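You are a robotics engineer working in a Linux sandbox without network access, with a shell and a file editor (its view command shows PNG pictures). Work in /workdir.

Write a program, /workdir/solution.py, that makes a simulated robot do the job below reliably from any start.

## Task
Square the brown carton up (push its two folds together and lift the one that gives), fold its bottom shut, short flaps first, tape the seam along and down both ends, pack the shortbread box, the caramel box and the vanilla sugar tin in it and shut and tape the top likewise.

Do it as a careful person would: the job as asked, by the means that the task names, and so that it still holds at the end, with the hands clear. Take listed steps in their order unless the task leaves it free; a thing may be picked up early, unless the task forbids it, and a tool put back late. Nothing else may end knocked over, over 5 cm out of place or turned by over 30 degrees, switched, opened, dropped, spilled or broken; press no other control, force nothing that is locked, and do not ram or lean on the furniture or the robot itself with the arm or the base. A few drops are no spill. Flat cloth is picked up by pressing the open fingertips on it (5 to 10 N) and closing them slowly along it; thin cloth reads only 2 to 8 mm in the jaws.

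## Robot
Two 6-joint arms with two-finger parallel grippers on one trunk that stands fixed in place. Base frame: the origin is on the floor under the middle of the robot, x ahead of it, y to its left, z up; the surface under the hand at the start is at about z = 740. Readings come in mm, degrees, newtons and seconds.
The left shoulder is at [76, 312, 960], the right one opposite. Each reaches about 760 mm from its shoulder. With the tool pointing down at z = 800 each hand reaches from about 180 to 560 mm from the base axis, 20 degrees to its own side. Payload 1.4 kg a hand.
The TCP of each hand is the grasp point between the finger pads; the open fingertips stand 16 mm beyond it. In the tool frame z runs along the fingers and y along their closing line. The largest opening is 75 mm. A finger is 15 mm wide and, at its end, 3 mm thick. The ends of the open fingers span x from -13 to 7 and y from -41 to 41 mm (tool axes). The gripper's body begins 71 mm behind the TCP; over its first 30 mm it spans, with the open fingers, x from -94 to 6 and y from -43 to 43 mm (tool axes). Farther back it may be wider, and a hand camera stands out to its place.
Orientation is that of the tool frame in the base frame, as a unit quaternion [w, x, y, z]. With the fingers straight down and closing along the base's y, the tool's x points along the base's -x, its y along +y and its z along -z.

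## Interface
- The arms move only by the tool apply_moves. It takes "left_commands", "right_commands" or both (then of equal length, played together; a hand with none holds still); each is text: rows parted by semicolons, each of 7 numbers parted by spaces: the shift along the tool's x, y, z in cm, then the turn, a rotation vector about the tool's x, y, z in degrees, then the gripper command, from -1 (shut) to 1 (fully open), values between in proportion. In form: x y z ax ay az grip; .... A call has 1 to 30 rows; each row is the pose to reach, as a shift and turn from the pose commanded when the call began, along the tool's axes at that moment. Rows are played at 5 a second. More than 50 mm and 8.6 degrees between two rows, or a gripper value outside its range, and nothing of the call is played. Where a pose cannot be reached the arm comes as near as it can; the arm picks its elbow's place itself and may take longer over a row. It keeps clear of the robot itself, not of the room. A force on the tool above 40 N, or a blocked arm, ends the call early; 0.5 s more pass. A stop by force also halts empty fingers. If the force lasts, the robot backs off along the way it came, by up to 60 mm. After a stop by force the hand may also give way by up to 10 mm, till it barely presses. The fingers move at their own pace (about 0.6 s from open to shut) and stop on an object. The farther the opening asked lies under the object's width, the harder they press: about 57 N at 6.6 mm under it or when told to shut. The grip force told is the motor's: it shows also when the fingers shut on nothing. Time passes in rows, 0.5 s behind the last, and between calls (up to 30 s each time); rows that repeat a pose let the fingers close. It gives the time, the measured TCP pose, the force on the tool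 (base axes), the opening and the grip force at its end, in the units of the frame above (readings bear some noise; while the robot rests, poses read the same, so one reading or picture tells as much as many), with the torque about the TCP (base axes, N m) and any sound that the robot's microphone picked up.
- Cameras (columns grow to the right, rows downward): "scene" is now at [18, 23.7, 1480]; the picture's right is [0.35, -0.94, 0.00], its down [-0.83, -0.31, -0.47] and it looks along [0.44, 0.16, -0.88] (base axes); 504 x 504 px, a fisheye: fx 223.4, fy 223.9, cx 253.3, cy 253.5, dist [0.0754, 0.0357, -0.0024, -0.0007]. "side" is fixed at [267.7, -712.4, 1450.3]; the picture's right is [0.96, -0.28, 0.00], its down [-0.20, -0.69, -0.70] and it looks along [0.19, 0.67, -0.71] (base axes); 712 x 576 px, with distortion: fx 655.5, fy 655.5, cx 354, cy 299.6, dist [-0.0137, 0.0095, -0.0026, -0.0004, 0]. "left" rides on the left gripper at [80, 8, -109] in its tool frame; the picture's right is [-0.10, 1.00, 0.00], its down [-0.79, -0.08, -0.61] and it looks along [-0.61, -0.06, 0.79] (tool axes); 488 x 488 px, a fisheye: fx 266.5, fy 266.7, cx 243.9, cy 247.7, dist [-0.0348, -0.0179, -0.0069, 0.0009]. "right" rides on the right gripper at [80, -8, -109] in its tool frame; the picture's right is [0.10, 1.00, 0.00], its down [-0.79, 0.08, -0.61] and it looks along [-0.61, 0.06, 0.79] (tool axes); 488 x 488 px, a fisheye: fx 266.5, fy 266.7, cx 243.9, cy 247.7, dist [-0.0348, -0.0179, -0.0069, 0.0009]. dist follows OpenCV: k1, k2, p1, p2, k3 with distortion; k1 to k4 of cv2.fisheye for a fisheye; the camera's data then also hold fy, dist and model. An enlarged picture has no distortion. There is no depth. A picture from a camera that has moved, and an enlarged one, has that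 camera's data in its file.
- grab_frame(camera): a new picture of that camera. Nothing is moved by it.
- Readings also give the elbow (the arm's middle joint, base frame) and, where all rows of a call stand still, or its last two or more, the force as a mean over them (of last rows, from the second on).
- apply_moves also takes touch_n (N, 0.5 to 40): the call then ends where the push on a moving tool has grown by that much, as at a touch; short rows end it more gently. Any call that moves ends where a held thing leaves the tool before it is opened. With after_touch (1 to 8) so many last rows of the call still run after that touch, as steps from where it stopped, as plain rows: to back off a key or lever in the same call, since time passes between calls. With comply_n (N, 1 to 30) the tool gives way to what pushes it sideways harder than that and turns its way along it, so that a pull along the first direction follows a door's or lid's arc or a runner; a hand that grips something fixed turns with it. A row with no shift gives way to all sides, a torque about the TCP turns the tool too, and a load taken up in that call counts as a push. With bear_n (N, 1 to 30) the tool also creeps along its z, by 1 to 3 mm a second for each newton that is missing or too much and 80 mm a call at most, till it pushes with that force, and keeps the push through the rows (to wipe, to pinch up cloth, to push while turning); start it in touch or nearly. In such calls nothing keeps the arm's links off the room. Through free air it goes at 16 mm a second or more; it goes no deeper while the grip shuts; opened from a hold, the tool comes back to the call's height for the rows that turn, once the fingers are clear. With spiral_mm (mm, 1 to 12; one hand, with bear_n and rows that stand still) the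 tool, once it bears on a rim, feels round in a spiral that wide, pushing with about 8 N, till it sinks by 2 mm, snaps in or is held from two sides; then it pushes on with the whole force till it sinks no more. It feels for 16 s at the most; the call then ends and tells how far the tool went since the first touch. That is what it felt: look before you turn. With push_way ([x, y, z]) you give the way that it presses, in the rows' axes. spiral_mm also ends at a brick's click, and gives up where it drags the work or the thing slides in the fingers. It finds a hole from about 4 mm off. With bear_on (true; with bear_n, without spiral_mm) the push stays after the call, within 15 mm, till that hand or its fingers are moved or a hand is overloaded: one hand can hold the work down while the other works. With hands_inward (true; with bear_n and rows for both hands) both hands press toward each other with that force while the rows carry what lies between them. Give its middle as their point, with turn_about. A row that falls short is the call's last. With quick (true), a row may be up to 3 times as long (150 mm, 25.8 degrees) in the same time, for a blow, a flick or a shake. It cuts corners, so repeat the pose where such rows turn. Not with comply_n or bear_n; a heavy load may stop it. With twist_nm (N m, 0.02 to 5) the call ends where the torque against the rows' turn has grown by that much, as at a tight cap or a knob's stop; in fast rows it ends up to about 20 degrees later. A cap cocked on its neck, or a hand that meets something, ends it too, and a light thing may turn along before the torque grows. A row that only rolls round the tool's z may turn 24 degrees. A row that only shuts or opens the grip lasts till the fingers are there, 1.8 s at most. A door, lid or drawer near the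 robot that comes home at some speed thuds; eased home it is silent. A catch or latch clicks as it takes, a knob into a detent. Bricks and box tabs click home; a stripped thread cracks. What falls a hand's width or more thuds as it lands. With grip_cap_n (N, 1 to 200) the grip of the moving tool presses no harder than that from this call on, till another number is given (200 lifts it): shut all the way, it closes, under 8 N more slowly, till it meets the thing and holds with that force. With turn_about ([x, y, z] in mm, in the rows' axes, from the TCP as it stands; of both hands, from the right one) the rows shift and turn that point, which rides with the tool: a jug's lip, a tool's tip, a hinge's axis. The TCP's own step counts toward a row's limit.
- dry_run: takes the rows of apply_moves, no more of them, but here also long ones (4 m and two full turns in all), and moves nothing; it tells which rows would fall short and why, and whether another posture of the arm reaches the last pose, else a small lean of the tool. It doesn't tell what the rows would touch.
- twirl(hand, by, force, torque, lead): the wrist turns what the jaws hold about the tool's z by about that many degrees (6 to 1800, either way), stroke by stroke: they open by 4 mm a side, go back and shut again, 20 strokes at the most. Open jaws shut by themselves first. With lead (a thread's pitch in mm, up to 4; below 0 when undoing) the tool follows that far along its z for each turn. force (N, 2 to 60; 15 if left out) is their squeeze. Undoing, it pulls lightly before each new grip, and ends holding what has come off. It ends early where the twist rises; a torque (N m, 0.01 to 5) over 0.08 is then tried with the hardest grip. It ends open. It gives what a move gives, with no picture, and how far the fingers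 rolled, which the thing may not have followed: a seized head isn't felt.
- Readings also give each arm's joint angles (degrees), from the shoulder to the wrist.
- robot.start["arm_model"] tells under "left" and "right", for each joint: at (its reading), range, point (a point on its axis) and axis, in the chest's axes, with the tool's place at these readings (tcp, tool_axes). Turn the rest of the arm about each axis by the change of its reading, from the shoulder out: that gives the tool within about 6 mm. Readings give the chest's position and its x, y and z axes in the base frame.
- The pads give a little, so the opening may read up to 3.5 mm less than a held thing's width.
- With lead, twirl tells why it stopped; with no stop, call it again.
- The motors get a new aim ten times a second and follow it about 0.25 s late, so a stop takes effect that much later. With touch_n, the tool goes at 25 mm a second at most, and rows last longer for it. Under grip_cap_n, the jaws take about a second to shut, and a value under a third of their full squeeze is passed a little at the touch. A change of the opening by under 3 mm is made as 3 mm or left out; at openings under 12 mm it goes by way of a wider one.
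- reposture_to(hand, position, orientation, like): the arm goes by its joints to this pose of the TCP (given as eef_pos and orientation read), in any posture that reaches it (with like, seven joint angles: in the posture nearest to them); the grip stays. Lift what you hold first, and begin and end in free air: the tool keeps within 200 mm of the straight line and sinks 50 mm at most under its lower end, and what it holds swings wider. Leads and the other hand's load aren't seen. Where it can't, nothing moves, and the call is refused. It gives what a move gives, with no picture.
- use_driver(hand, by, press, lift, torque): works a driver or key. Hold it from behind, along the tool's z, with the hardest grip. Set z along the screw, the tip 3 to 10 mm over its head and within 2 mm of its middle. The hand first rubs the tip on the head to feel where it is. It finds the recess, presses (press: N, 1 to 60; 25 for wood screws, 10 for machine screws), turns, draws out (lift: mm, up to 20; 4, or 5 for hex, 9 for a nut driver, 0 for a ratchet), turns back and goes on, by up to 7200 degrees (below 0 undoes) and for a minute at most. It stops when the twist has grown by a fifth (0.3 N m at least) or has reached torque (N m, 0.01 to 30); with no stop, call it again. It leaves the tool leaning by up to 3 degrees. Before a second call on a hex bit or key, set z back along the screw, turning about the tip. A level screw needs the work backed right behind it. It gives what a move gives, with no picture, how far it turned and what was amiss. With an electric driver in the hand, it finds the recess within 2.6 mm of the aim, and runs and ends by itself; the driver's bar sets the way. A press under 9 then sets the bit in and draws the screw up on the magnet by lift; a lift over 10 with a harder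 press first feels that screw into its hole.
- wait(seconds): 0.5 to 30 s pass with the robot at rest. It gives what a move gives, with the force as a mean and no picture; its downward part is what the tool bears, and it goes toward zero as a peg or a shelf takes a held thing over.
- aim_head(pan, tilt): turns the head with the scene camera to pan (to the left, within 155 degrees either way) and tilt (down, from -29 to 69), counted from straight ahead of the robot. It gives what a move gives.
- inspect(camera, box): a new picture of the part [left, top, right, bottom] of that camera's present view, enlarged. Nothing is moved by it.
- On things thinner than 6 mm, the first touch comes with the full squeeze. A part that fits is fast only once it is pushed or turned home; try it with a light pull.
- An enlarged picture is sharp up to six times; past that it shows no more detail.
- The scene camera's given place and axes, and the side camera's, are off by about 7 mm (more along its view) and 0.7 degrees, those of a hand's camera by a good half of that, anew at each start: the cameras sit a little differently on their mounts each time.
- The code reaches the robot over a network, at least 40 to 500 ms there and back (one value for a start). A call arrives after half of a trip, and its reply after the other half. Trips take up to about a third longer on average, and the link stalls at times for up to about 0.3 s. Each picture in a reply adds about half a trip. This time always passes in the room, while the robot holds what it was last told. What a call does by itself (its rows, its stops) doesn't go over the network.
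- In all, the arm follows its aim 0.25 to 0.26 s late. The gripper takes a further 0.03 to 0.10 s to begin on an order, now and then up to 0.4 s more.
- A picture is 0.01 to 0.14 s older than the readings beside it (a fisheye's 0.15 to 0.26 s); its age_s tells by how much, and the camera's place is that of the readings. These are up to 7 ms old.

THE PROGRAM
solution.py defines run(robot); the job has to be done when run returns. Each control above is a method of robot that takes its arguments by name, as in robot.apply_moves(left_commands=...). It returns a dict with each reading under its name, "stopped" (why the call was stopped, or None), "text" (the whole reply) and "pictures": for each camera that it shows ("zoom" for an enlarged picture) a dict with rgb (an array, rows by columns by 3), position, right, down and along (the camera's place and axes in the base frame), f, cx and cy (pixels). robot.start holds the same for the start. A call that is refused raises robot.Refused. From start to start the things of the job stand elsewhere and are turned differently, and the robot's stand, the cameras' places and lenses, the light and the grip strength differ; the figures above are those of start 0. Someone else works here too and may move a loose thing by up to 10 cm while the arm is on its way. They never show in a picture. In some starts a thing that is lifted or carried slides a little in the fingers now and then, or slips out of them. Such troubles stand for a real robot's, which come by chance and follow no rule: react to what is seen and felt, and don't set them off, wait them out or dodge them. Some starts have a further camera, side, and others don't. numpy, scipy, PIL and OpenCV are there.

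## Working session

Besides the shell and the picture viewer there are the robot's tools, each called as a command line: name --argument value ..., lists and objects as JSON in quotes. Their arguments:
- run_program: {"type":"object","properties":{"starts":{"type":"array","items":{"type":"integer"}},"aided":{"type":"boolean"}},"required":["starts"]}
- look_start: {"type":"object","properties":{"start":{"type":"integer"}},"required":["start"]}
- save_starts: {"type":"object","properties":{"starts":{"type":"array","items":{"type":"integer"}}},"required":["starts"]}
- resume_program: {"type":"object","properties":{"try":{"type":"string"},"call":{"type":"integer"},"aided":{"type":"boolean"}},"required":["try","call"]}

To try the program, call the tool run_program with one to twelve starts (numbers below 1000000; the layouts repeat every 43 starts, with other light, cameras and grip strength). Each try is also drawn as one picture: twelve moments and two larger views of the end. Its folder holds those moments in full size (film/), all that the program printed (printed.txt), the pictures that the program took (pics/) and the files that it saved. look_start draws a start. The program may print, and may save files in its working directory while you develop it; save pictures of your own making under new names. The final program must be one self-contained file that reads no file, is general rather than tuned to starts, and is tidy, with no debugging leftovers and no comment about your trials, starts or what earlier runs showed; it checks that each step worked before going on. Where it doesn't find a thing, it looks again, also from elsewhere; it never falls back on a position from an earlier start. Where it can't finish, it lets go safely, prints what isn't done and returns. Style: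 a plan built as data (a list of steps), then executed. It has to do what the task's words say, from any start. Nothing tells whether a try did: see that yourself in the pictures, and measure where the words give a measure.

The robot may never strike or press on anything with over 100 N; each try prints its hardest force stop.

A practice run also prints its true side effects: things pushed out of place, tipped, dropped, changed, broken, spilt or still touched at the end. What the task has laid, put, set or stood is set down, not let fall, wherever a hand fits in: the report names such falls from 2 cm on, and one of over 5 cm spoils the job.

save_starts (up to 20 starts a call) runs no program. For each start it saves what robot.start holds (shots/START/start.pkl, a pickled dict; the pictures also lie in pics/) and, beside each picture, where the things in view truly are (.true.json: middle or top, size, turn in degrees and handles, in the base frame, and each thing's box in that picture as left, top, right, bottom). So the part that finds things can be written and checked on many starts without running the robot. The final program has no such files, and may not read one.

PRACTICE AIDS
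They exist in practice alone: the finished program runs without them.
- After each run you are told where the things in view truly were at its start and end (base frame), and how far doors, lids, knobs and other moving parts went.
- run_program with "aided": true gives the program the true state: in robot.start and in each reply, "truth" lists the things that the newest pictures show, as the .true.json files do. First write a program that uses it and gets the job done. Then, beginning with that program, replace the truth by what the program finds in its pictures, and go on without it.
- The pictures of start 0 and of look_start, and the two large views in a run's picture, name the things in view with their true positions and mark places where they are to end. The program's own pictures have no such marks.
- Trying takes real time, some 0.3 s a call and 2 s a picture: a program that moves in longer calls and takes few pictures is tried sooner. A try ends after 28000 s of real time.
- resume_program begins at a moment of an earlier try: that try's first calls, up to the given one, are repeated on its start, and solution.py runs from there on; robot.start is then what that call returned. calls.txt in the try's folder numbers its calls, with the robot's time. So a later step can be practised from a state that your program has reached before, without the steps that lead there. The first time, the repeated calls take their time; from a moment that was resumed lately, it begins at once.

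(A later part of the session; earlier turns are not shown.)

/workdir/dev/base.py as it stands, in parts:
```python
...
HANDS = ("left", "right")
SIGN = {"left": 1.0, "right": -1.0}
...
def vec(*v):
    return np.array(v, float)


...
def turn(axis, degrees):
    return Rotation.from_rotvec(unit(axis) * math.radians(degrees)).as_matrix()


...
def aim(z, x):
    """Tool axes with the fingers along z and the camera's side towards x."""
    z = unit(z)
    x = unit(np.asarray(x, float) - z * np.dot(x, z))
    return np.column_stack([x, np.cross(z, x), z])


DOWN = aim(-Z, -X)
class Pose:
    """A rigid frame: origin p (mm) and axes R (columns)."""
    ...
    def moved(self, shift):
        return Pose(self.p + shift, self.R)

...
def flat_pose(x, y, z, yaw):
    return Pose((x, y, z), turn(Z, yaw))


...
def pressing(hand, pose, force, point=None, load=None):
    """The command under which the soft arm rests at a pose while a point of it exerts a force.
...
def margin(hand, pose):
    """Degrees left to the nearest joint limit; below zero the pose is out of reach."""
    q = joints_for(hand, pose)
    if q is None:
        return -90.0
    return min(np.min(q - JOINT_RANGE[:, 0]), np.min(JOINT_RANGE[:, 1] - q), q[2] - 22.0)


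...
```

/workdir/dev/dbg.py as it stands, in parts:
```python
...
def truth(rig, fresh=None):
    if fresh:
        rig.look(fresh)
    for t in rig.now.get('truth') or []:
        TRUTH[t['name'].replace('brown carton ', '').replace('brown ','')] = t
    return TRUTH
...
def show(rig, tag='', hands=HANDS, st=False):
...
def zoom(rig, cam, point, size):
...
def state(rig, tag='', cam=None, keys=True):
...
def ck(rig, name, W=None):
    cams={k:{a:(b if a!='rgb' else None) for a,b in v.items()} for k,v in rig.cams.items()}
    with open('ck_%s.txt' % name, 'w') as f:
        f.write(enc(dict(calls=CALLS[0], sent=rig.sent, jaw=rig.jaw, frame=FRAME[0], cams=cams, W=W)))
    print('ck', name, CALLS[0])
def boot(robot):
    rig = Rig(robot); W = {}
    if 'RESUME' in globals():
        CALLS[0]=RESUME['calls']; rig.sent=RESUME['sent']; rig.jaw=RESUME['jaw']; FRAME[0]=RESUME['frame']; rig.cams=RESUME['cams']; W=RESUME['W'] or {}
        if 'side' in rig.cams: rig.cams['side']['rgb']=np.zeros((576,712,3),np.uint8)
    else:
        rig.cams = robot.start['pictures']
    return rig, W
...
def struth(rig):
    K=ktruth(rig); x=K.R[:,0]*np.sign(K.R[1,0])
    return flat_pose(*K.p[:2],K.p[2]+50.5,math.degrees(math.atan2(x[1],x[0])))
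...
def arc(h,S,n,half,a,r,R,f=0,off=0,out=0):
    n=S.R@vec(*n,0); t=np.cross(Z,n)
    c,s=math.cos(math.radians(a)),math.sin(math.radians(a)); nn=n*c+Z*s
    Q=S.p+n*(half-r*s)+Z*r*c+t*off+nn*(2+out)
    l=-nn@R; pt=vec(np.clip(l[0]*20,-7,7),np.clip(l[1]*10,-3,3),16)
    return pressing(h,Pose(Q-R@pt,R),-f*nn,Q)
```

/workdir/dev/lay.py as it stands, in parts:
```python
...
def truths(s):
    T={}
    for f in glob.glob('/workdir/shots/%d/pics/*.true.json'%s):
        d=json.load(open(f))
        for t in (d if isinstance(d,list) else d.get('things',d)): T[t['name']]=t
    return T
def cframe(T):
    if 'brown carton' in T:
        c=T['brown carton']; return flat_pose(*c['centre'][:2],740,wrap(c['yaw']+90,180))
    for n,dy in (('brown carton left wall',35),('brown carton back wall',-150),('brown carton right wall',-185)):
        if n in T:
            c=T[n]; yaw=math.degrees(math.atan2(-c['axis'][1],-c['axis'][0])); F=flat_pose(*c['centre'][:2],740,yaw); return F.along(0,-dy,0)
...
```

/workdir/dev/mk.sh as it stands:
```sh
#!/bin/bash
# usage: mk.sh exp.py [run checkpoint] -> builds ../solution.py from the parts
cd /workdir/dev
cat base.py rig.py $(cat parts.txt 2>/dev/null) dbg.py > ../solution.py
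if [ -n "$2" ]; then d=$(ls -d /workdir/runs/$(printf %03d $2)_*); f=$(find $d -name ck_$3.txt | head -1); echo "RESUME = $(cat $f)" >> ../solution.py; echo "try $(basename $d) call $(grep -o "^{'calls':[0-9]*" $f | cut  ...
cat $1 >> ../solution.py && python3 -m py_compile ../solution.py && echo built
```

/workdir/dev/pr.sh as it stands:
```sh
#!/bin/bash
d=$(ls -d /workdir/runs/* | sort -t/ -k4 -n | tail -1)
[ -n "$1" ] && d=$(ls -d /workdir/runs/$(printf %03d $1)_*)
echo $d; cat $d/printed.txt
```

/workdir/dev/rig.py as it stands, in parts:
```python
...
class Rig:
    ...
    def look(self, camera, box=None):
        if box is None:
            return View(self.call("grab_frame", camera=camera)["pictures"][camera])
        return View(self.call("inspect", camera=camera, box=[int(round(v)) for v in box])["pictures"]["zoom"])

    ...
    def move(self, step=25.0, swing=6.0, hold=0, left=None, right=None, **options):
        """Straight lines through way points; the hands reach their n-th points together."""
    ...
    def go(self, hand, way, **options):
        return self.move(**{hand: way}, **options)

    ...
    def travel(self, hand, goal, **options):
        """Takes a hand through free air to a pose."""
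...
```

resume_program --try "031_start14" --call 44 --aided true

```text
start 14: the program ran to its end; ended at 142 s after 25 calls; force stops 0; side effects: parcel is still touched; parcel left bottom is still touched; parcel back bottom is still touched; picture: runs/033_start14/film.png
truly, at the start (base frame, mm): brown carton middle [395.0, -8.0, 742.0], turned -102.0 degrees; shortbread box middle [574.0, 362.0, 769.0], turned 119.0 degrees; brown carton inside top [352.0, 1.0, 818.0], turned -102.0 degrees; caramel box middle [483.0, 309.0, 766.0], turned 123.0 degrees; vanilla sugar tin middle [387.0, 264.0, 768.0], turned 127.0 degrees; brown carton back bottom flap middle [277.0, -137.0, 751.0], turned to 0.0 degrees (shut 90.0, open 0.0); brown carton front bottom flap middle [308.0, 10.0, 742.0], turned to 0.0 degrees (shut 90.0, open 0.0); brown carton left bottom flap middle [320.0, 44.0, 748.0], turned to 0.0 degrees (shut 90.0, open 0.0); brown carton back wall middle [364.0, -155.0, 751.0], turned to 178.0 degrees (shut 90.0, open 0.0); brown carton left wall middle [403.0, 26.0, 748.0], turned to 2.0 degrees (shut 90.0, open 0.0); brown carton back top flap middle [451.0, -173.0, 751.0], turned to 0.0 degrees (shut 90.0, open 0.0); sweets board middle [483.0, 309.0, 744.0], turned 123.0 degrees; brown carton front top flap middle [482.0, -27.0, 742.0], turned to 0.0 degrees (shut 90.0, open 0.0); brown carton left top flap middle [486.0, 8.0, 748.0], turned to 0.0 degrees (shut 90.0, open 0.0); red tape gun middle [395.0, -393.0, 778.0], turned 1.0 degrees; tape board middle [407.0, -396.0, 744.0], turned -94.0 degrees
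truly, at the end (base frame, mm): brown carton middle [157.0, 217.0, 874.0], turned -88.0 degrees; shortbread box middle [574.0, 362.0, 769.0], turned 119.0 degrees; brown carton inside top [220.0, 209.0, 936.0], turned -88.0 degrees; caramel box middle [483.0, 309.0, 766.0], turned 123.0 degrees; vanilla sugar tin middle [387.0, 264.0, 768.0], turned 127.0 degrees; brown carton back bottom flap middle [280.0, 136.0, 985.0], turned to -14.3 degrees (shut 90.0, open 0.0); brown carton left bottom flap middle [195.0, 270.0, 981.0], turned to 18.0 degrees (shut 90.0, open 0.0); brown carton back wall middle [293.0, 150.0, 899.0], turned to 116.8 degrees (shut 90.0, open 0.0); brown carton left wall middle [221.0, 294.0, 905.0], turned to 63.2 degrees (shut 90.0, open 0.0); brown carton front bottom flap middle [128.0, 202.0, 957.0], turned to -9.6 degrees (shut 90.0, open 0.0); brown carton right bottom flap middle [210.0, 66.0, 951.0], turned to 10.6 degrees (shut 90.0, open 0.0); brown carton right wall middle [229.0, 73.0, 868.0], turned to 63.2 degrees (shut 90.0, open 0.0); brown carton back top flap middle [316.0, 165.0, 814.0], turned to -0.3 degrees (shut 90.0, open 0.0); brown carton left top flap middle [242.0, 308.0, 824.0], turned to 0.4 degrees (shut 90.0, open 0.0); brown carton front top flap middle [179.0, 232.0, 789.0], turned to -0.5 degrees (shut 90.0, open 0.0); brown carton right top flap middle [250.0, 87.0, 787.0], turned to -1.2 degrees (shut 90.0, open 0.0)
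truly, parts that move: brown carton back bottom flap turns from 90 (shut) to 0 (open) degrees: 0 at the start, -18.8 to 0 on the way, -14.3 at the end; brown carton front bottom flap turns from 90 (shut) to 0 (open) degrees: 0 at the start, -23 to 0.4 on the way, -9.6 at the end; brown carton left bottom flap turns from 90 (shut) to 0 (open) degrees: 0 at the start, 0 to 29.6 on the way, 18 at the end; brown carton back wall turns from 90 (shut) to 0 (open) degrees: 178 at the start, 91.4 to 178 on the way, 116.8 at the end; brown carton left wall turns from 90 (shut) to 0 (open) degrees: 2 at the start, 2 to 88.6 on the way, 63.2 at the end; brown carton back top flap turns from 90 (shut) to 0 (open) degrees: 0 at the start, -2.6 to 7.3 on the way, -0.3 at the end; brown carton front top flap turns from 90 (shut) to 0 (open) degrees: 0 at the start, -2.7 to 1.5 on the way, -0.5 at the end; brown carton left top flap turns from 90 (shut) to 0 (open) degrees: 0 at the start, 0 to 0.4 on the way, 0.4 at the end
=10 ft=1 lw=68 
45      L(339 57 958) d(2 9 9) F(-1 5 4) R(357 -132 907) d(4 -7 2) F(1 -4 2) dr(-1 -1 -2) <> c(230 -14 866) y-64 t90 bb=-4 fb=-5 lb=13 rb=11 lw=58 
70      L(340 42 954) d(7 3 28) F(-2 7 11) dr(-2 -3 2) R(359 -136 906) d(6 -5 4) F(-0 -3 1) <> c(231 -13 866) y-64 t90 bb=-6 fb=-6 lb=14 rb=14 bt=-1 lw=53 
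90      L(343 38 946) d(12 -6 43) F(-4 7 17) dr(-5 -4 1) R(359 -137 906) d(6 -1 6) F(1 -2 4) <> c(232 -13 866) y-64 t90 bb=-11 fb=-8 lb=16 rb=13 bt=-1 lw=53 
 <back> c(212 46 867) y-77 t84 bb=-10 fb=-1 lb=9 rb=1 bt=-1 lw=70 
20      L(365 81 944) d(23 -10 38) F(-2 4 11) dr(-5 -7 1) R(349 -110 967) d(-2 -2 0) F(-1 -0 -1) <> c(226 39 866) y-84 t90 bb=-8 fb=-8 lb=22 rb=1 bt=6 lw=66 
45      L(365 79 943) d(22 -7 35) F(-2 5 8) dr(-4 -6 1) R(342 -97 950) d(-2 -11 2) F(0 -4 2) dr(-2 0 -1) <> c(227 41 867) y-84 t90 bb=-6 fb=-8 lb=24 rb=12 bt=6 lw=65 
70      L(366 80 941) d(24 -12 37) F(-2 3 9) dr(-5 -7 0) R(338 -91 934) d(-1 -15 8) F(-2 -6 6) dr(-2 0 -2) <> c(233 51 867) y-84 t90 bb=-6 fb=-11 lb=24 rb=15 bt=7 lw=61 
90      L(368 82 939) d(27 -16 37) F(1 0 8) dr(-6 -8 -0) R(339 -88 920) d(3 -8 15) F(-1 -6 11) dr(-0 -1 -2) <> c(240 56 866) y-82 t90 bb=-8 fb=-12 lb=24 rb=18 bt=7 rt=-2 lw=58 
 <back> c(189 86 875) y-92 t87 bb=-7 fb=-2 lb=16 rb=6 ft=1 rt=-1 lw=73 
[262.0 62.0 926.5 | x 0.04 1.00 0.00 | z 0.00 0.00 1.00]
65      L(284 135 955) d(21 9 8) F(3 5 2) dr(1 -6 2) R(261 -20 949) d(3 -17 4) F(-0 -5 4) dr(-3 -1 -2) <> c(171 142 868) y-84 t86 bb=-10 fb=-13 lb=22 rb=17 ft=1 rt=1 lw=50 
90      L(283 124 939) d(29 -3 21) F(3 3 6) dr(-2 -8 1) R(253 -13 926) d(3 -3 14) F(-2 -5 8) <> c(175 152 862) y-83 t88 bb=-12 fb=-16 lb=22 rb=17 bt=-2 ft=1 rt=-2 lw=42 
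110     L(282 123 931) d(31 -16 33) F(2 3 13) dr(-5 -9 0) R(253 -15 917) d(5 8 25) F(-5 -5 9) dr(4 -2 -0) <> c(176 154 862) y-82 t88 bb=-15 fb=-19 lb=25 rb=21 bt=-3 rt=-3 lw=41 
125     L(283 124 924) d(31 -25 37) F(0 2 15) dr(-7 -8 -1) R(256 -17 916) d(8 16 34) F(-4 -3 14) dr(7 -3 -0) <> c(176 153 862) y-82 t88 bb=-17 fb=-22 lb=28 rb=23 bt=-2 rt=-3 lw=41 
135     L(283 125 923) d(33 -33 43) F(-2 1 22) dr(-9 -9 -1) R(257 -18 915) d(11 27 41) F(-3 -3 18) dr(9 -4 -0) <> c(177 154 862) y-82 t88 bb=-17 fb=-22 lb=29 rb=23 bt=-2 rt=-4 lw=41 
140     L(284 127 921) d(37 -41 46) F(-1 -1 22) dr(-11 -10 -1) R(253 -30 900) d(10 27 32) F(-3 -3 12) dr(8 -4 1) <> c(180 154 862) y-82 t88 bb=-19 fb=-23 lb=30 rb=25 ft=-3 rt=-4 lw=41 
 <back> c(157 217 874) y-88 t75 bb=-14 fb=-10 lb=18 rb=11 rt=-1 lw=63 
ck shorts 67
```

```bash
cd /workdir/dev; ./pr.sh | head -8 | cut -c1-250
```

```text
/workdir/runs/033_start14
41.46537532228345
31.823978205175308
20      L(340 82 963) d(-1 10 -4) F(1 2 -0) dr(2 0 1) R(354 -135 906) d(1 -6 2) F(0 -2 3) <> c(237 -16 866) y-70 t90 bb=-1 lb=8 rb=10 ft=1 lw=68 
45      L(339 57 958) d(2 9 9) F(-1 5 4) R(357 -132 907) d(4 -7 2) F(1 -4 2) dr(-1 -1 -2) <> c(230 -14 866) y-64 t90 bb=-4 fb=-5 lb=13 rb=11 lw=58 
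70      L(340 42 954) d(7 3 28) F(-2 7 11) dr(-2 -3 2) R(359 -136 906) d(6 -5 4) F(-0 -3 1) <> c(231 -13 866) y-64 t90 bb=-6 fb=-6 lb=14 rb=14 bt=-1 lw=53 
90      L(343 38 946) d(12 -6 43) F(-4 7 17) dr(-5 -4 1) R(359 -137 906) d(6 -1 6) F(1 -2 4) <> c(232 -13 866) y-64 t90 bb=-11 fb=-8 lb=16 rb=13 bt=-1 lw=53 
 <back> c(212 46 867) y-77 t84 bb=-10 fb=-1 lb=9 rb=1 bt=-1 lw=70 
```

View /workdir/runs/033_start14/film.png

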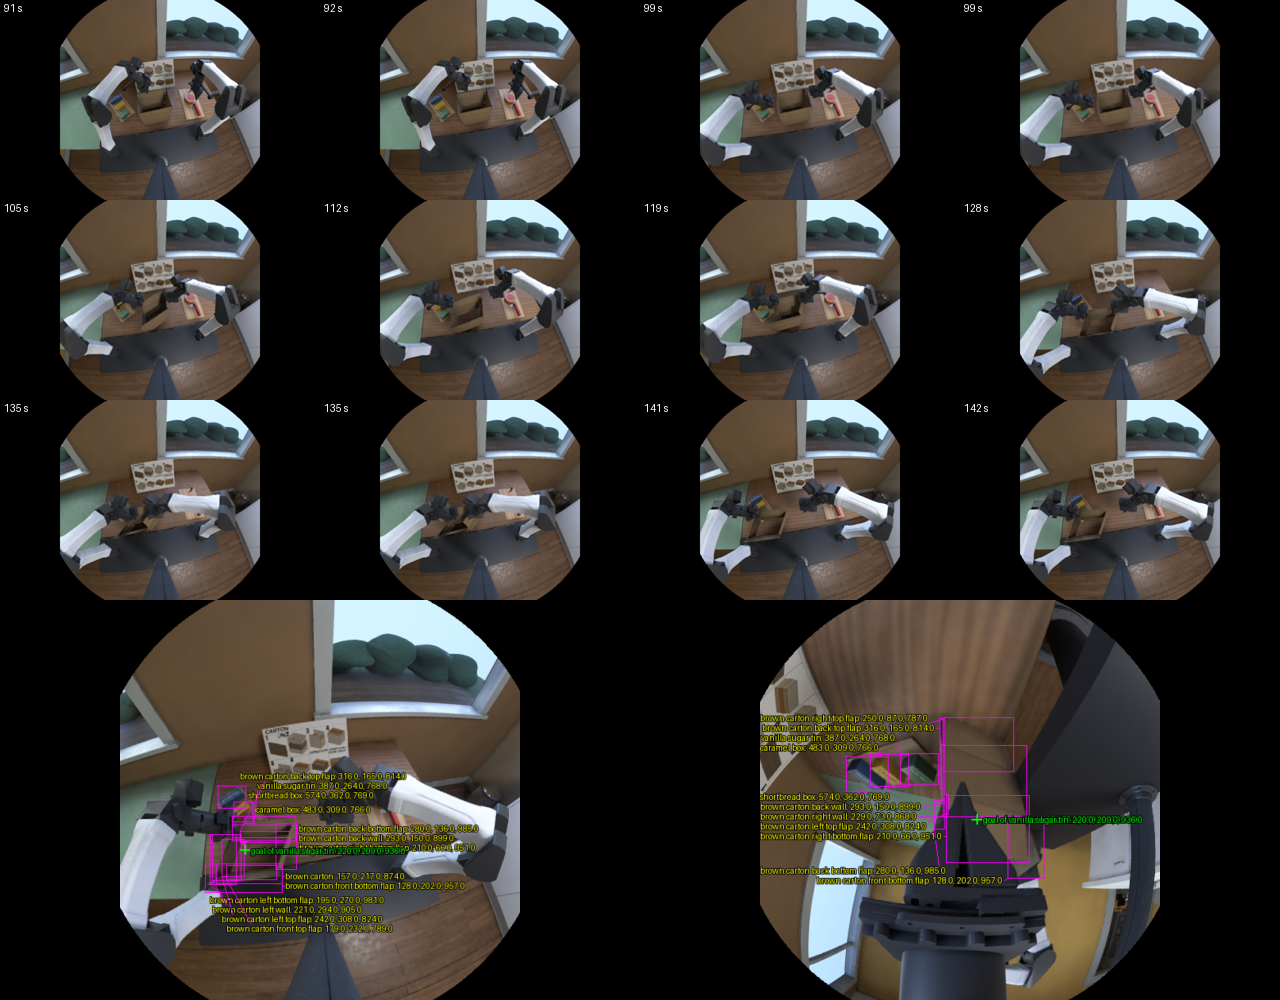

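```bash
cd /workdir/runs/033_start14; ls film; sed -n 44,56p calls.txt | cut -c1-200; python3 - <<'E'
from PIL import Image
import glob
fs=sorted(glob.glob('film/*'))
ims=[Image.open(f).convert('RGB') for f in fs[1:5]]
print(ims[0].size)
W=Image.new('RGB',(1200,1000))
for k,i in enumerate(ims):
    w,h=i.size
    W.paste(i.crop((w*.2,h*.25,w*.8,h*.75)).resize((600,500),Image.LANCZOS),(600*(k%2),500*(k//2)))
W.save('/tmp/a.png')
E
```

```text
00_91s.png
01_92s.png
02_99s.png
03_99s.png
04_105s.png
05_112s.png
06_119s.png
07_128s.png
08_135s.png
09_135s.png
10_141s.png
11_142s.png
44 91.7 s apply_moves
45 91.9 s grab_frame
46 95.9 s apply_moves
47 99.4 s apply_moves
48 101.7 s apply_moves
49 103.4 s apply_moves
50 105.1 s apply_moves
51 106.5 s apply_moves
52 108.0 s apply_moves
53 111.7 s apply_moves
54 114.0 s apply_moves
55 115.7 s apply_moves
56 117.4 s apply_moves
(640, 400)
```

View /tmp/a.png

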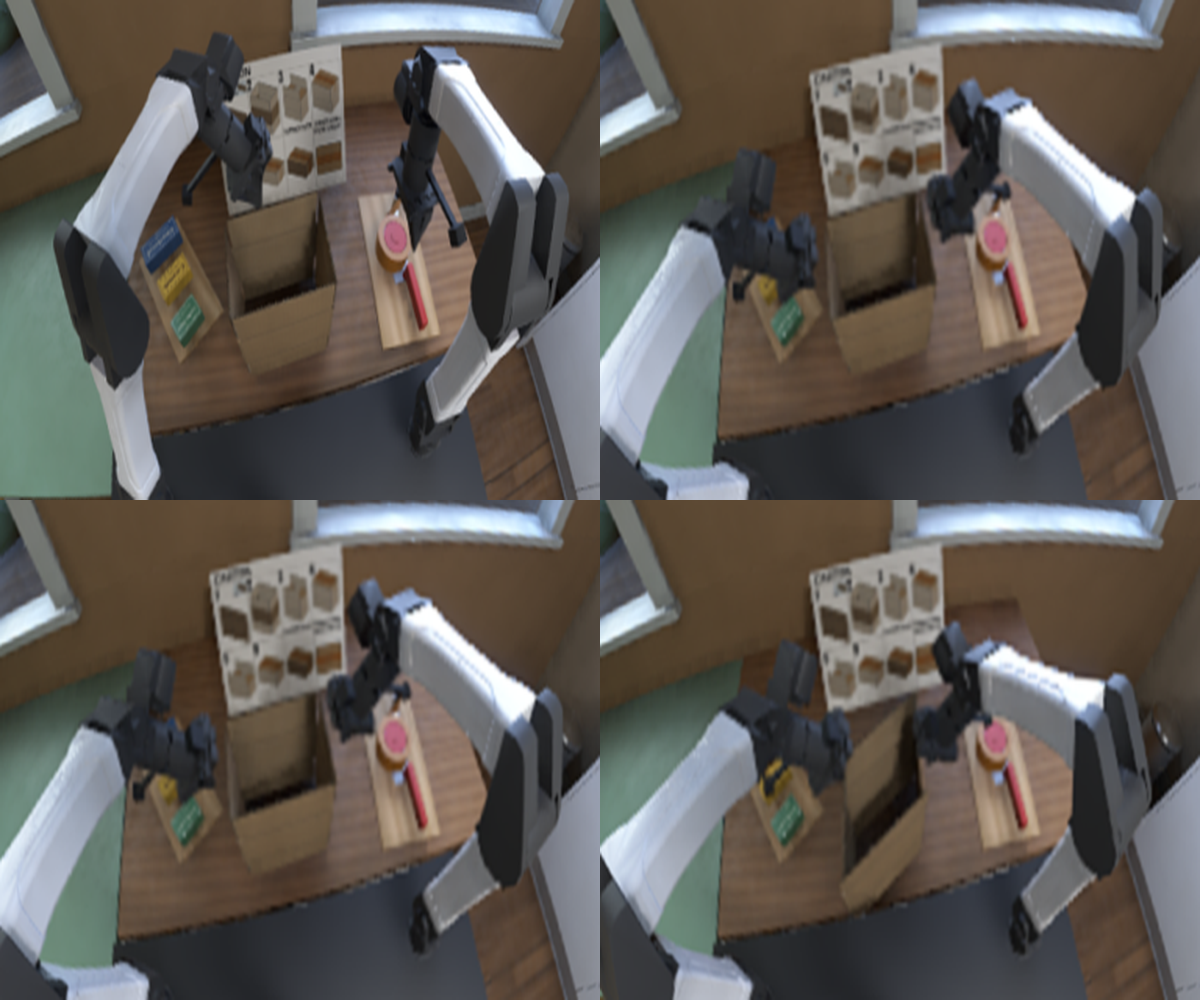

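```bash
cd /workdir/dev; cat > t7.py <<'E'
from base import *
def face(S,h,a,lam,toe,s=20,r=52):
    n=S.R[:,0]*SIGN[h]; t=np.cross(Z,n)
    R=turn(Z,SIGN[h]*toe)@turn(t,lam)@aim(-Z,n)
    c,sn=math.cos(math.radians(a)),math.sin(math.radians(a))
    early=a<lam-8
    rr=75 if early else r
    Q=S.p+n*(110-rr*sn)+Z*rr*c
    return Pose(Q-R@vec(7,0,16-s*early),R)
def back(S,h,a,lean,fw,s=20,r=55):
    n=S.R[:,0]*SIGN[h]; t=np.cross(Z,n)
    R=turn(S.R[:,0],-fw)@turn(t,-lean)@aim(-Z,n)
    c,sn=math.cos(math.radians(a)),math.sin(math.radians(a))
    early=a<52+lean
    rr=75 if early else r
    Q=S.p+n*(110-rr*sn)+Z*(rr*c+15*(a==0))
    return Pose(Q-R@(vec(-7-s*.79,0,16-s*.62) if early else vec(-7,0,16)),R)
for x,y,z in((345,-20,916),(420,-60,916),(345,-20,841),(420,-60,841)):
  S=flat_pose(x,y,z,90); print(x,y,z)
  for h in HANDS:
    print('  ',h,'face',[[round(margin(h,face(S,h,a,l,toe))) for a,l in((0,100),(40,95),(70,80),(90,55),(135,25))] for toe in(20,35)],'back',[[round(margin(h,back(S,h,a,l,fw))) for a,l in((0,0),(30,10),(60,20),(85,20))] for fw in(15,30)])
E
python3 t7.py; python3 - <<'E'
import sys; sys.path.insert(0,'/workdir/dev')
from lay import *
for s in range(20):
    T=truths(s); C=cframe(T)
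    if C is not None: print(s,C.p[:2].round(),round(C.yaw),end=' | ')
E
```

```text
345 -20 916
   left face [[-10, 6, 26, 42, 52], [-2, 8, 21, 37, 55]] back [[17, 10, 0, 5], [33, 24, 13, 17]]
   right face [[-20, 3, 22, 39, 52], [-5, 7, 16, 33, 56]] back [[19, 14, 7, 12], [35, 29, 19, 24]]
420 -60 916
   left face [[-1, 13, 43, 57, 44], [3, 13, 39, 56, 48]] back [[10, -4, -90, -90], [31, 19, 0, 5]]
   right face [[-25, 3, 30, 44, 45], [-7, 7, 28, 45, 51]] back [[20, 16, 10, 14], [40, 36, 28, 32]]
345 -20 841
   left face [[-39, -21, 14, 33, 58], [-40, -24, 8, 28, 56]] back [[34, 27, 16, 20], [50, 41, 28, 31]]
   right face [[-48, -26, 14, 29, 52], [-46, -30, 6, 23, 50]] back [[36, 31, 23, 26], [51, 45, 35, 39]]
420 -60 841
   left face [[-19, -5, 26, 54, 59], [-19, -7, 20, 48, 63]] back [[28, 16, -7, -4], [48, 36, 18, 21]]
   right face [[-43, -17, 29, 44, 61], [-31, -17, 16, 37, 63]] back [[36, 33, 25, 29], [53, 52, 43, 47]]
0 [430. -99.] -2 | 1 [507.  -4.] -9 | 2 [ 352. -149.] -2 | 3 [ 449. -110.] -6 | 4 [ 493. -157.] 11 | 5 [456.  -8.] 5 | 6 [ 470. -106.] 8 | 7 [426.  -4.] -6 | 8 [ 486. -108.] 8 | 9 [ 302. -102.] 13 | 10 [485. -54.] -3 | 11 [ 506. -106.] -9 | 12 [ 398. -155.] 0 | 13 [ 491. -152.] 6 | 14 [395.  -8.] -12 | 15 [ 353. -156.] -2 | 16 [ 498. -105.] 0 | 17 [450. -98.] -15 | 18 [ 425. -105.] -9 | 19 [483. -49.] -26 | 
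```

```bash
cd /workdir/dev; cat >> dbg.py <<'E'
def back(S,h,a,lean,fw,f=0,s=22,r=58,off=12,up=0):
    n=S.R[:,0]*SIGN[h]; t=np.cross(Z,n)
    R=turn(S.R[:,0],-fw)@turn(t,-lean)@aim(-Z,n)
    c,sn=math.cos(math.radians(a)),math.sin(math.radians(a))
    early=a<52+lean
    rr=75 if early else r
    Q=S.p+n*(110-rr*sn)+Z*(rr*c+up)-S.R[:,1]*off
    return pressing(h,Pose(Q-R@(vec(-7-s*.79,0,16-s*.62) if early else vec(-7,0,16)),R),-f*Z,Q)
E
cat > e.py <<'E'
def run(robot):
    rig,W=boot(robot); S=W['S']; rig.boxes['carton']=(S.moved(-50*Z),vec(112,79,127))
    rig.look('scene')
    for h in ('left','right'):
        rig.travel(h,back(S,h,0,5,25,up=22))
        for a,l,f in ((3,5,1),(20,10,5),(45,18,6),(68,20,6),(90,20,6.5)):
            rig.go(h,back(S,h,a,l,25,f),step=6); show(rig,str(a),[h],st=True)
        rig.go(h,[back(S,h,60,20,25),back(S,h,30,10,25,up=15),back(S,h,0,5,25,up=22)],step=12); state(rig,'back')
        rig.travel(h,Pose((300,SIGN[h]*260,1000),DOWN)); rig.look('scene')
    ck(rig,'half',dict(S=S))
    S=struth(rig); print(S)
    def RS(h,l=35):
        n=S.R[:,0]*SIGN[h]; return turn(Y,-10)@turn(np.cross(Z,n),l)@aim(-Z,n)
    def sf(h,a,f=0,r=55,out=0,l=35): return arc(h,S,(SIGN[h],0),110,a,r,RS(h,l),f,out=out)
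    for h in HANDS: rig.travel(h,sf(h,10,r=90))
    rig.move(**{h:[sf(h,35,r=50)] for h in HANDS},step=12)
    for a,f,l in ((65,2.5,35),(90,5,35),(110,5.5,30),(125,5.5,25),(135,6,25),(140,7,25)):
        rig.move(**{h:sf(h,a,f,50,l=l) for h in HANDS},step=7); show(rig,str(a),st=True)
    rig.move(**{h:[sf(h,110,0,50,l=30),sf(h,80,0,50),sf(h,0,0,70,out=25)] for h in HANDS},step=12); state(rig,'back')
    ck(rig,'shorts',dict(S=S))
    zoom(rig,'scene',S.p,400)
E
./mk.sh e.py 31 stood
```

```text
try 031_start14 call 44
built
```

resume_program --try "031_start14" --call 44 --aided true

```text
start 14: the program ran to its end; ended at 158 s after 31 calls; force stops 0; side effects: none; picture: runs/034_start14/film.png
truly, at the start (base frame, mm): brown carton middle [395.0, -8.0, 742.0], turned -102.0 degrees; shortbread box middle [574.0, 362.0, 769.0], turned 119.0 degrees; brown carton inside top [352.0, 1.0, 818.0], turned -102.0 degrees; caramel box middle [483.0, 309.0, 766.0], turned 123.0 degrees; vanilla sugar tin middle [387.0, 264.0, 768.0], turned 127.0 degrees; brown carton back bottom flap middle [277.0, -137.0, 751.0], turned to 0.0 degrees (shut 90.0, open 0.0); brown carton front bottom flap middle [308.0, 10.0, 742.0], turned to 0.0 degrees (shut 90.0, open 0.0); brown carton left bottom flap middle [320.0, 44.0, 748.0], turned to 0.0 degrees (shut 90.0, open 0.0); brown carton back wall middle [364.0, -155.0, 751.0], turned to 178.0 degrees (shut 90.0, open 0.0); brown carton left wall middle [403.0, 26.0, 748.0], turned to 2.0 degrees (shut 90.0, open 0.0); brown carton back top flap middle [451.0, -173.0, 751.0], turned to 0.0 degrees (shut 90.0, open 0.0); sweets board middle [483.0, 309.0, 744.0], turned 123.0 degrees; brown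 carton front top flap middle [482.0, -27.0, 742.0], turned to 0.0 degrees (shut 90.0, open 0.0); brown carton left top flap middle [486.0, 8.0, 748.0], turned to 0.0 degrees (shut 90.0, open 0.0); red tape gun middle [395.0, -393.0, 778.0], turned 1.0 degrees; tape board middle [407.0, -396.0, 744.0], turned -94.0 degrees
truly, at the end (base frame, mm): brown carton middle [272.0, -17.0, 866.0], turned -86.0 degrees; shortbread box middle [574.0, 362.0, 769.0], turned 119.0 degrees; brown carton inside top [349.0, -12.0, 911.0], turned -86.0 degrees; caramel box middle [483.0, 309.0, 766.0], turned 123.0 degrees; vanilla sugar tin middle [387.0, 264.0, 768.0], turned 127.0 degrees; brown carton right bottom flap middle [355.0, -88.0, 913.0], turned to 89.6 degrees (shut 90.0, open 0.0); brown carton left bottom flap middle [343.0, 59.0, 917.0], turned to 84.9 degrees (shut 90.0, open 0.0); brown carton right wall middle [356.0, -127.0, 866.0], turned to 87.4 degrees (shut 90.0, open 0.0); brown carton left wall middle [342.0, 97.0, 866.0], turned to 87.4 degrees (shut 90.0, open 0.0); brown carton front bottom flap middle [271.0, -17.0, 955.0], turned to -1.4 degrees (shut 90.0, open 0.0); brown carton back bottom flap middle [427.0, -13.0, 955.0], turned to -1.5 degrees (shut 90.0, open 0.0); brown carton right top flap middle [356.0, -127.0, 782.0], turned to -0.0 degrees (shut 90.0, open 0.0); brown carton back wall middle [426.0, -13.0, 866.0], turned to 92.6 degrees (shut 90.0, open 0.0); brown carton left top flap middle [342.0, 97.0, 782.0], turned to 0.0 degrees (shut 90.0, open 0.0); brown carton back top flap middle [425.0, -13.0, 778.0], turned to 1.3 degrees (shut 90.0, open 0.0); brown carton front top flap middle [272.0, -17.0, 778.0], turned to 0.2 degrees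 (shut 90.0, open 0.0)
truly, parts that move: brown carton back bottom flap turns from 90 (shut) to 0 (open) degrees: 0 at the start, -1.5 to 0 on the way, -1.5 at the end; brown carton front bottom flap turns from 90 (shut) to 0 (open) degrees: 0 at the start, -1.4 to 0.4 on the way, -1.4 at the end; brown carton left bottom flap turns from 90 (shut) to 0 (open) degrees: 0 at the start, 0 to 155.6 on the way, 84.9 at the end; brown carton back wall turns from 90 (shut) to 0 (open) degrees: 178 at the start, 91.4 to 178 on the way, 92.6 at the end; brown carton left wall turns from 90 (shut) to 0 (open) degrees: 2 at the start, 2 to 88.6 on the way, 87.4 at the end; brown carton back top flap turns from 90 (shut) to 0 (open) degrees: 0 at the start, 0 to 1.4 on the way, 1.3 at the end; brown carton front top flap turns from 90 (shut) to 0 (open) degrees: 0 at the start, 0 to 1.5 on the way, 0.2 at the end; brown carton left top flap turns from 90 (shut) to 0 (open) degrees: 0 at the start, 0 to 0 on the way, 0 at the end
3       L(352 114 980) d(-1 0 2) F(0 0 1) <> c(268 -21 866) y-87 t90 bb=-1 ft=2 lw=89 
20      L(351 101 982) d(3 9 18) F(-2 2 6) dr(1 -2 -0) <> c(269 -21 866) y-87 t90 bb=-1 lb=10 ft=1 lw=89 
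45      L(353 64 965) d(4 2 19) F(-1 0 6) dr(-0 -3 -1) <> c(270 -21 866) y-87 t90 bb=-1 lb=45 bt=1 lw=89 
68      L(350 58 938) d(2 12 17) F(-2 2 4) dr(3 -1 -1) <> c(270 -22 866) y-87 t90 bb=-1 lb=66 bt=1 lw=88 
90      L(349 55 919) d(3 21 23) F(2 1 6) dr(5 -1 -1) <> c(270 -22 866) y-87 t90 bb=-1 lb=98 bt=1 lw=88 
 <back> c(270 -25 866) y-87 t90 bb=-1 lb=50 bt=1 lw=88 
3       R(368 -151 980) d(0 -1 2) F(-0 1 -0) <> c(270 -25 866) y-87 t90 bb=-1 lb=50 bt=1 lw=88 
20      R(365 -139 978) d(6 -9 15) F(0 -2 5) dr(-1 -3 -0) <> c(270 -25 866) y-87 t90 bb=-1 lb=50 rb=9 bt=1 lw=88 
45      R(361 -107 964) d(5 -7 18) F(-1 -2 6) dr(-1 -3 0) <> c(270 -25 866) y-87 t90 bb=-1 lb=50 rb=37 bt=1 lw=88 
68      R(358 -87 932) d(3 -4 11) F(-0 -1 2) dr(-1 -2 0) <> c(270 -25 866) y-87 t90 bb=-1 lb=50 rb=68 bt=1 lw=88 
90      R(355 -86 915) d(4 -14 18) F(1 -2 5) dr(-3 -2 -0) <> c(270 -25 866) y-87 t90 bb=-1 lb=50 rb=87 bt=1 lw=88 
 <back> c(272 -19 866) y-86 t90 bb=-1 lb=50 rb=44 bt=1 lw=87 
ck half 63
[348.5 -17.5 916.5 | x -0.07 1.00 0.00 | z 0.00 0.00 1.00]
65      L(340 52 937) d(-0 6 2) F(-2 3 2) R(353 -87 942) d(4 -7 7) F(1 -2 4) <> c(272 -17 866) y-86 t90 bb=-1 lb=63 rb=63 bt=1 lw=87 
90      L(341 47 917) d(9 -3 14) F(-0 2 4) dr(-2 -3 0) R(352 -83 924) d(12 1 19) F(0 -2 8) dr(1 -3 -0) <> c(272 -17 866) y-86 t90 bb=-2 fb=-1 lb=95 rb=101 bt=1 lw=87 
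110     L(339 46 899) d(11 -16 17) F(-0 -3 3) dr(-5 -3 -1) R(347 -77 901) d(8 17 16) F(-1 1 3) dr(5 -2 1) <> c(272 -17 866) y-86 t90 bb=-2 fb=-1 lb=116 rb=129 bt=1 lw=87 
125     L(339 53 887) d(11 -20 15) F(-1 -2 3) dr(-6 -3 -1) R(347 -87 886) d(8 18 12) F(-2 2 1) dr(5 -2 2) <> c(272 -17 866) y-86 t90 bb=-2 fb=-1 lb=134 rb=151 bt=1 lw=87 
135     L(333 63 876) d(8 -22 12) F(0 -2 2) dr(-5 -2 -2) R(347 -93 882) d(9 22 15) F(0 5 6) dr(5 -2 2) <> c(272 -17 866) y-86 t90 bb=-2 fb=-1 lb=151 rb=160 bt=1 lw=87 
140     L(333 66 874) d(12 -29 15) F(2 -5 6) dr(-7 -3 -2) R(347 -94 882) d(11 31 20) F(-0 6 7) dr(7 -3 2) <> c(272 -17 866) y-86 t90 bb=-2 fb=-1 lb=156 rb=160 bt=1 lw=87 
 <back> c(272 -17 866) y-86 t90 bb=-2 fb=-1 lb=85 rb=90 bt=1 lw=87 
ck shorts 73
```

```bash
cd /workdir/dev; cat >> dbg.py <<'E'
def nearflap(S,h,a,lean,f=0,s=22,r=58,off=0,up=0,side=30):
    n=-S.R[:,1]*np.sign(S.R[0,1]); t=np.cross(Z,n)
    R=turn(n,SIGN[h]*side)@turn(t,-lean)@aim(-Z,n)
    c,sn=math.cos(math.radians(a)),math.sin(math.radians(a))
    early=a<52+lean
    rr=75 if early else r
    Q=S.p+n*(77-rr*sn)+Z*(rr*c+up+3)+S.R[:,0]*off
    return pressing(h,Pose(Q-R@(vec(-7-s*.79,0,16-s*.62) if early else vec(-7,0,16)),R),-f*Z,Q)
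def farflap(S,h,a,pitch,f=0,s=22,r=58,off=0,up=0,toe=20):
    n=S.R[:,1]*np.sign(S.R[0,1]); t=np.cross(Z,n)
    R=turn(Z,-SIGN[h]*toe)@turn(t,pitch)@aim(n,t*SIGN[h])
    c,sn=math.cos(math.radians(a)),math.sin(math.radians(a))
    early=a<90-(pitch-28)
    rr=75 if early else r
    Q=S.p+n*(77-rr*sn)+Z*(rr*c+up+3)+S.R[:,0]*off
    low=-np.sign(R[2,1])
    return pressing(h,Pose(Q-R@(vec(0,low*(3+s*.47),16-s*.88) if early else vec(0,3*low,16)),R),-f*Z,Q)
E
cat > e.py <<'E'
def run(robot):
    rig,W=boot(robot); rig.look('scene'); S=struth(rig); rig.boxes['carton']=(S.moved(-50*Z),vec(112,79,127))
    h='left'
    print([round(margin(h,nearflap(S,h,a,l))) for a,l in ((0,5),(45,18),(90,20))],[round(margin('right',farflap(S,'right',a,45))) for a in (0,45,90)])
    rig.travel(h,nearflap(S,h,0,5,up=22))
    for a,l,f in ((3,5,1),(10,8,6),(20,10,8),(45,18,9),(68,20,9),(90,20,10)):
        rig.go(h,nearflap(S,h,a,l,f),step=6); show(rig,str(a),[h],st=True)
        if a==45 and truth(rig)['front bottom flap']['now']<15: zoom(rig,'scene',S.p,350); break
    rig.go(h,[nearflap(S,h,min(a,60),20),nearflap(S,h,30,10,up=15),nearflap(S,h,0,5,up=22)],step=12); state(rig,'back')
    zoom(rig,'scene',S.p,350)
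E
./mk.sh e.py 34 half
```

```text
try 034_start14 call 63
built
```

resume_program --try "034_start14" --call 63 --aided true

```text
start 14: the program ran to its end; ended at 148 s after 10 calls; force stops 0; side effects: none; picture: runs/035_start14/film.png
truly, at the start (base frame, mm): brown carton middle [395.0, -8.0, 742.0], turned -102.0 degrees; shortbread box middle [574.0, 362.0, 769.0], turned 119.0 degrees; brown carton inside top [352.0, 1.0, 818.0], turned -102.0 degrees; caramel box middle [483.0, 309.0, 766.0], turned 123.0 degrees; vanilla sugar tin middle [387.0, 264.0, 768.0], turned 127.0 degrees; brown carton back bottom flap middle [277.0, -137.0, 751.0], turned to 0.0 degrees (shut 90.0, open 0.0); brown carton front bottom flap middle [308.0, 10.0, 742.0], turned to 0.0 degrees (shut 90.0, open 0.0); brown carton left bottom flap middle [320.0, 44.0, 748.0], turned to 0.0 degrees (shut 90.0, open 0.0); brown carton back wall middle [364.0, -155.0, 751.0], turned to 178.0 degrees (shut 90.0, open 0.0); brown carton left wall middle [403.0, 26.0, 748.0], turned to 2.0 degrees (shut 90.0, open 0.0); brown carton back top flap middle [451.0, -173.0, 751.0], turned to 0.0 degrees (shut 90.0, open 0.0); sweets board middle [483.0, 309.0, 744.0], turned 123.0 degrees; brown carton front top flap middle [482.0, -27.0, 742.0], turned to 0.0 degrees (shut 90.0, open 0.0); brown carton left top flap middle [486.0, 8.0, 748.0], turned to 0.0 degrees (shut 90.0, open 0.0); red tape gun middle [395.0, -393.0, 778.0], turned 1.0 degrees; tape board middle [407.0, -396.0, 744.0], turned -94.0 degrees
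truly, at the end (base frame, mm): brown carton middle [307.0, -21.0, 866.0], turned -87.0 degrees; shortbread box middle [574.0, 362.0, 769.0], turned 119.0 degrees; brown carton inside top [384.0, -16.0, 911.0], turned -87.0 degrees; caramel box middle [483.0, 309.0, 766.0], turned 123.0 degrees; vanilla sugar tin middle [387.0, 264.0, 768.0], turned 127.0 degrees; brown carton front bottom flap middle [308.0, -20.0, 955.0], turned to 1.4 degrees (shut 90.0, open 0.0); brown carton left bottom flap middle [379.0, 64.0, 938.0], turned to 49.5 degrees (shut 90.0, open 0.0); brown carton right bottom flap middle [390.0, -104.0, 941.0], turned to 43.5 degrees (shut 90.0, open 0.0); brown carton right wall middle [390.0, -130.0, 866.0], turned to 88.4 degrees (shut 90.0, open 0.0); brown carton back bottom flap middle [462.0, -16.0, 955.0], turned to -1.3 degrees (shut 90.0, open 0.0); brown carton left wall middle [378.0, 93.0, 866.0], turned to 88.4 degrees (shut 90.0, open 0.0); brown carton front top flap middle [307.0, -21.0, 778.0], turned to -0.9 degrees (shut 90.0, open 0.0); brown carton back wall middle [461.0, -16.0, 866.0], turned to 91.6 degrees (shut 90.0, open 0.0); brown carton right top flap middle [390.0, -130.0, 782.0], turned to -0.0 degrees (shut 90.0, open 0.0); red tape gun middle [395.0, -393.0, 778.0], turned 1.0 degrees; brown carton left top flap middle [378.0, 93.0, 782.0], turned to 0.0 degrees (shut 90.0, open 0.0)
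truly, parts that move: brown carton back bottom flap turns from 90 (shut) to 0 (open) degrees: 0 at the start, -1.3 to 0 on the way, -1.3 at the end; brown carton front bottom flap turns from 90 (shut) to 0 (open) degrees: 0 at the start, 0 to 3.7 on the way, 1.4 at the end; brown carton left bottom flap turns from 90 (shut) to 0 (open) degrees: 0 at the start, 0 to 98.5 on the way, 49.5 at the end; brown carton back wall turns from 90 (shut) to 0 (open) degrees: 178 at the start, 90.3 to 178 on the way, 91.6 at the end; brown carton left wall turns from 90 (shut) to 0 (open) degrees: 2 at the start, 2 to 89.7 on the way, 88.4 at the end; brown carton back top flap turns from 90 (shut) to 0 (open) degrees: 0 at the start, 0 to 10.7 on the way, 10.7 at the end; brown carton front top flap turns from 90 (shut) to 0 (open) degrees: 0 at the start, -5.9 to 1.5 on the way, -0.9 at the end; brown carton left top flap turns from 90 (shut) to 0 (open) degrees: 0 at the start, 0 to 0 on the way, 0 at the end
[35, 19, 21] [46, 51, 51]
3       L(249 -28 983) d(-1 0 3) F(-1 1 -1) <> c(272 -19 866) y-86 t90 bb=-1 lb=50 rb=44 bt=1 lw=87 
10      L(251 -24 981) d(-6 -8 18) F(-2 3 5) dr(-4 -0 -1) <> c(273 -18 866) y-86 t90 bb=-1 lb=50 rb=44 bt=2 lw=87 
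20      L(255 -23 981) d(-13 -11 27) F(-3 1 6) dr(-6 1 -1) <> c(277 -19 866) y-87 t90 bb=-1 fb=1 lb=50 rb=44 bt=4 ft=-2 lw=88 
45      L(271 -22 983) d(-28 -12 47) F(-5 1 11) dr(-7 6 0) <> c(291 -19 866) y-88 t90 bb=-1 fb=4 lb=50 rb=44 bt=11 ft=-6 lw=90 
 <back> c(307 -21 866) y-87 t90 bb=-1 fb=1 lb=50 rb=44 lw=88
```

```bash
cd /workdir/dev; cat > e.py <<'E'
def run(robot):
    rig,W=boot(robot); rig.look('scene'); S=struth(rig); rig.boxes['carton']=(S.moved(-50*Z),vec(112,79,127))
    rig.travel('right',Pose((300,-300,1000),DOWN))
    h='left'
    rig.travel(h,nearflap(S,h,0,5,up=22))
    for a,l,f in ((3,5,1),(20,10,7),(45,18,8),(68,20,8),(90,20,10),(95,20,14)):
        rig.go(h,nearflap(S,h,a,l,f),step=6); show(rig,str(a),[h],st=True)
    rig.go(h,[nearflap(S,h,60,20),nearflap(S,h,30,10,up=15),nearflap(S,h,0,5,up=22)],step=12); state(rig,'back')
    rig.travel('left',Pose((300,260,1000),DOWN)); rig.look('scene'); S=struth(rig)
    h='right'
    rig.travel(h,farflap(S,h,0,48,up=22))
    for a,l,f in ((3,48,1),(20,48,7),(45,45,8),(68,45,8),(90,45,10),(95,45,14)):
        rig.go(h,farflap(S,h,a,l,f),step=6); show(rig,str(a),[h],st=True)
    rig.go(h,[farflap(S,h,60,45),farflap(S,h,30,45,up=15),farflap(S,h,10,45,up=22)],step=12); state(rig,'back')
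    rig.travel('right',Pose((300,-300,1000),DOWN)); rig.look('scene'); S=struth(rig); print(S)
    ck(rig,'longs',dict(S=S))
    zoom(rig,'scene',S.p,350); zoom(rig,'side',S.p,350)
E
./mk.sh e.py 34 shorts
```

```text
try 034_start14 call 73
built
```

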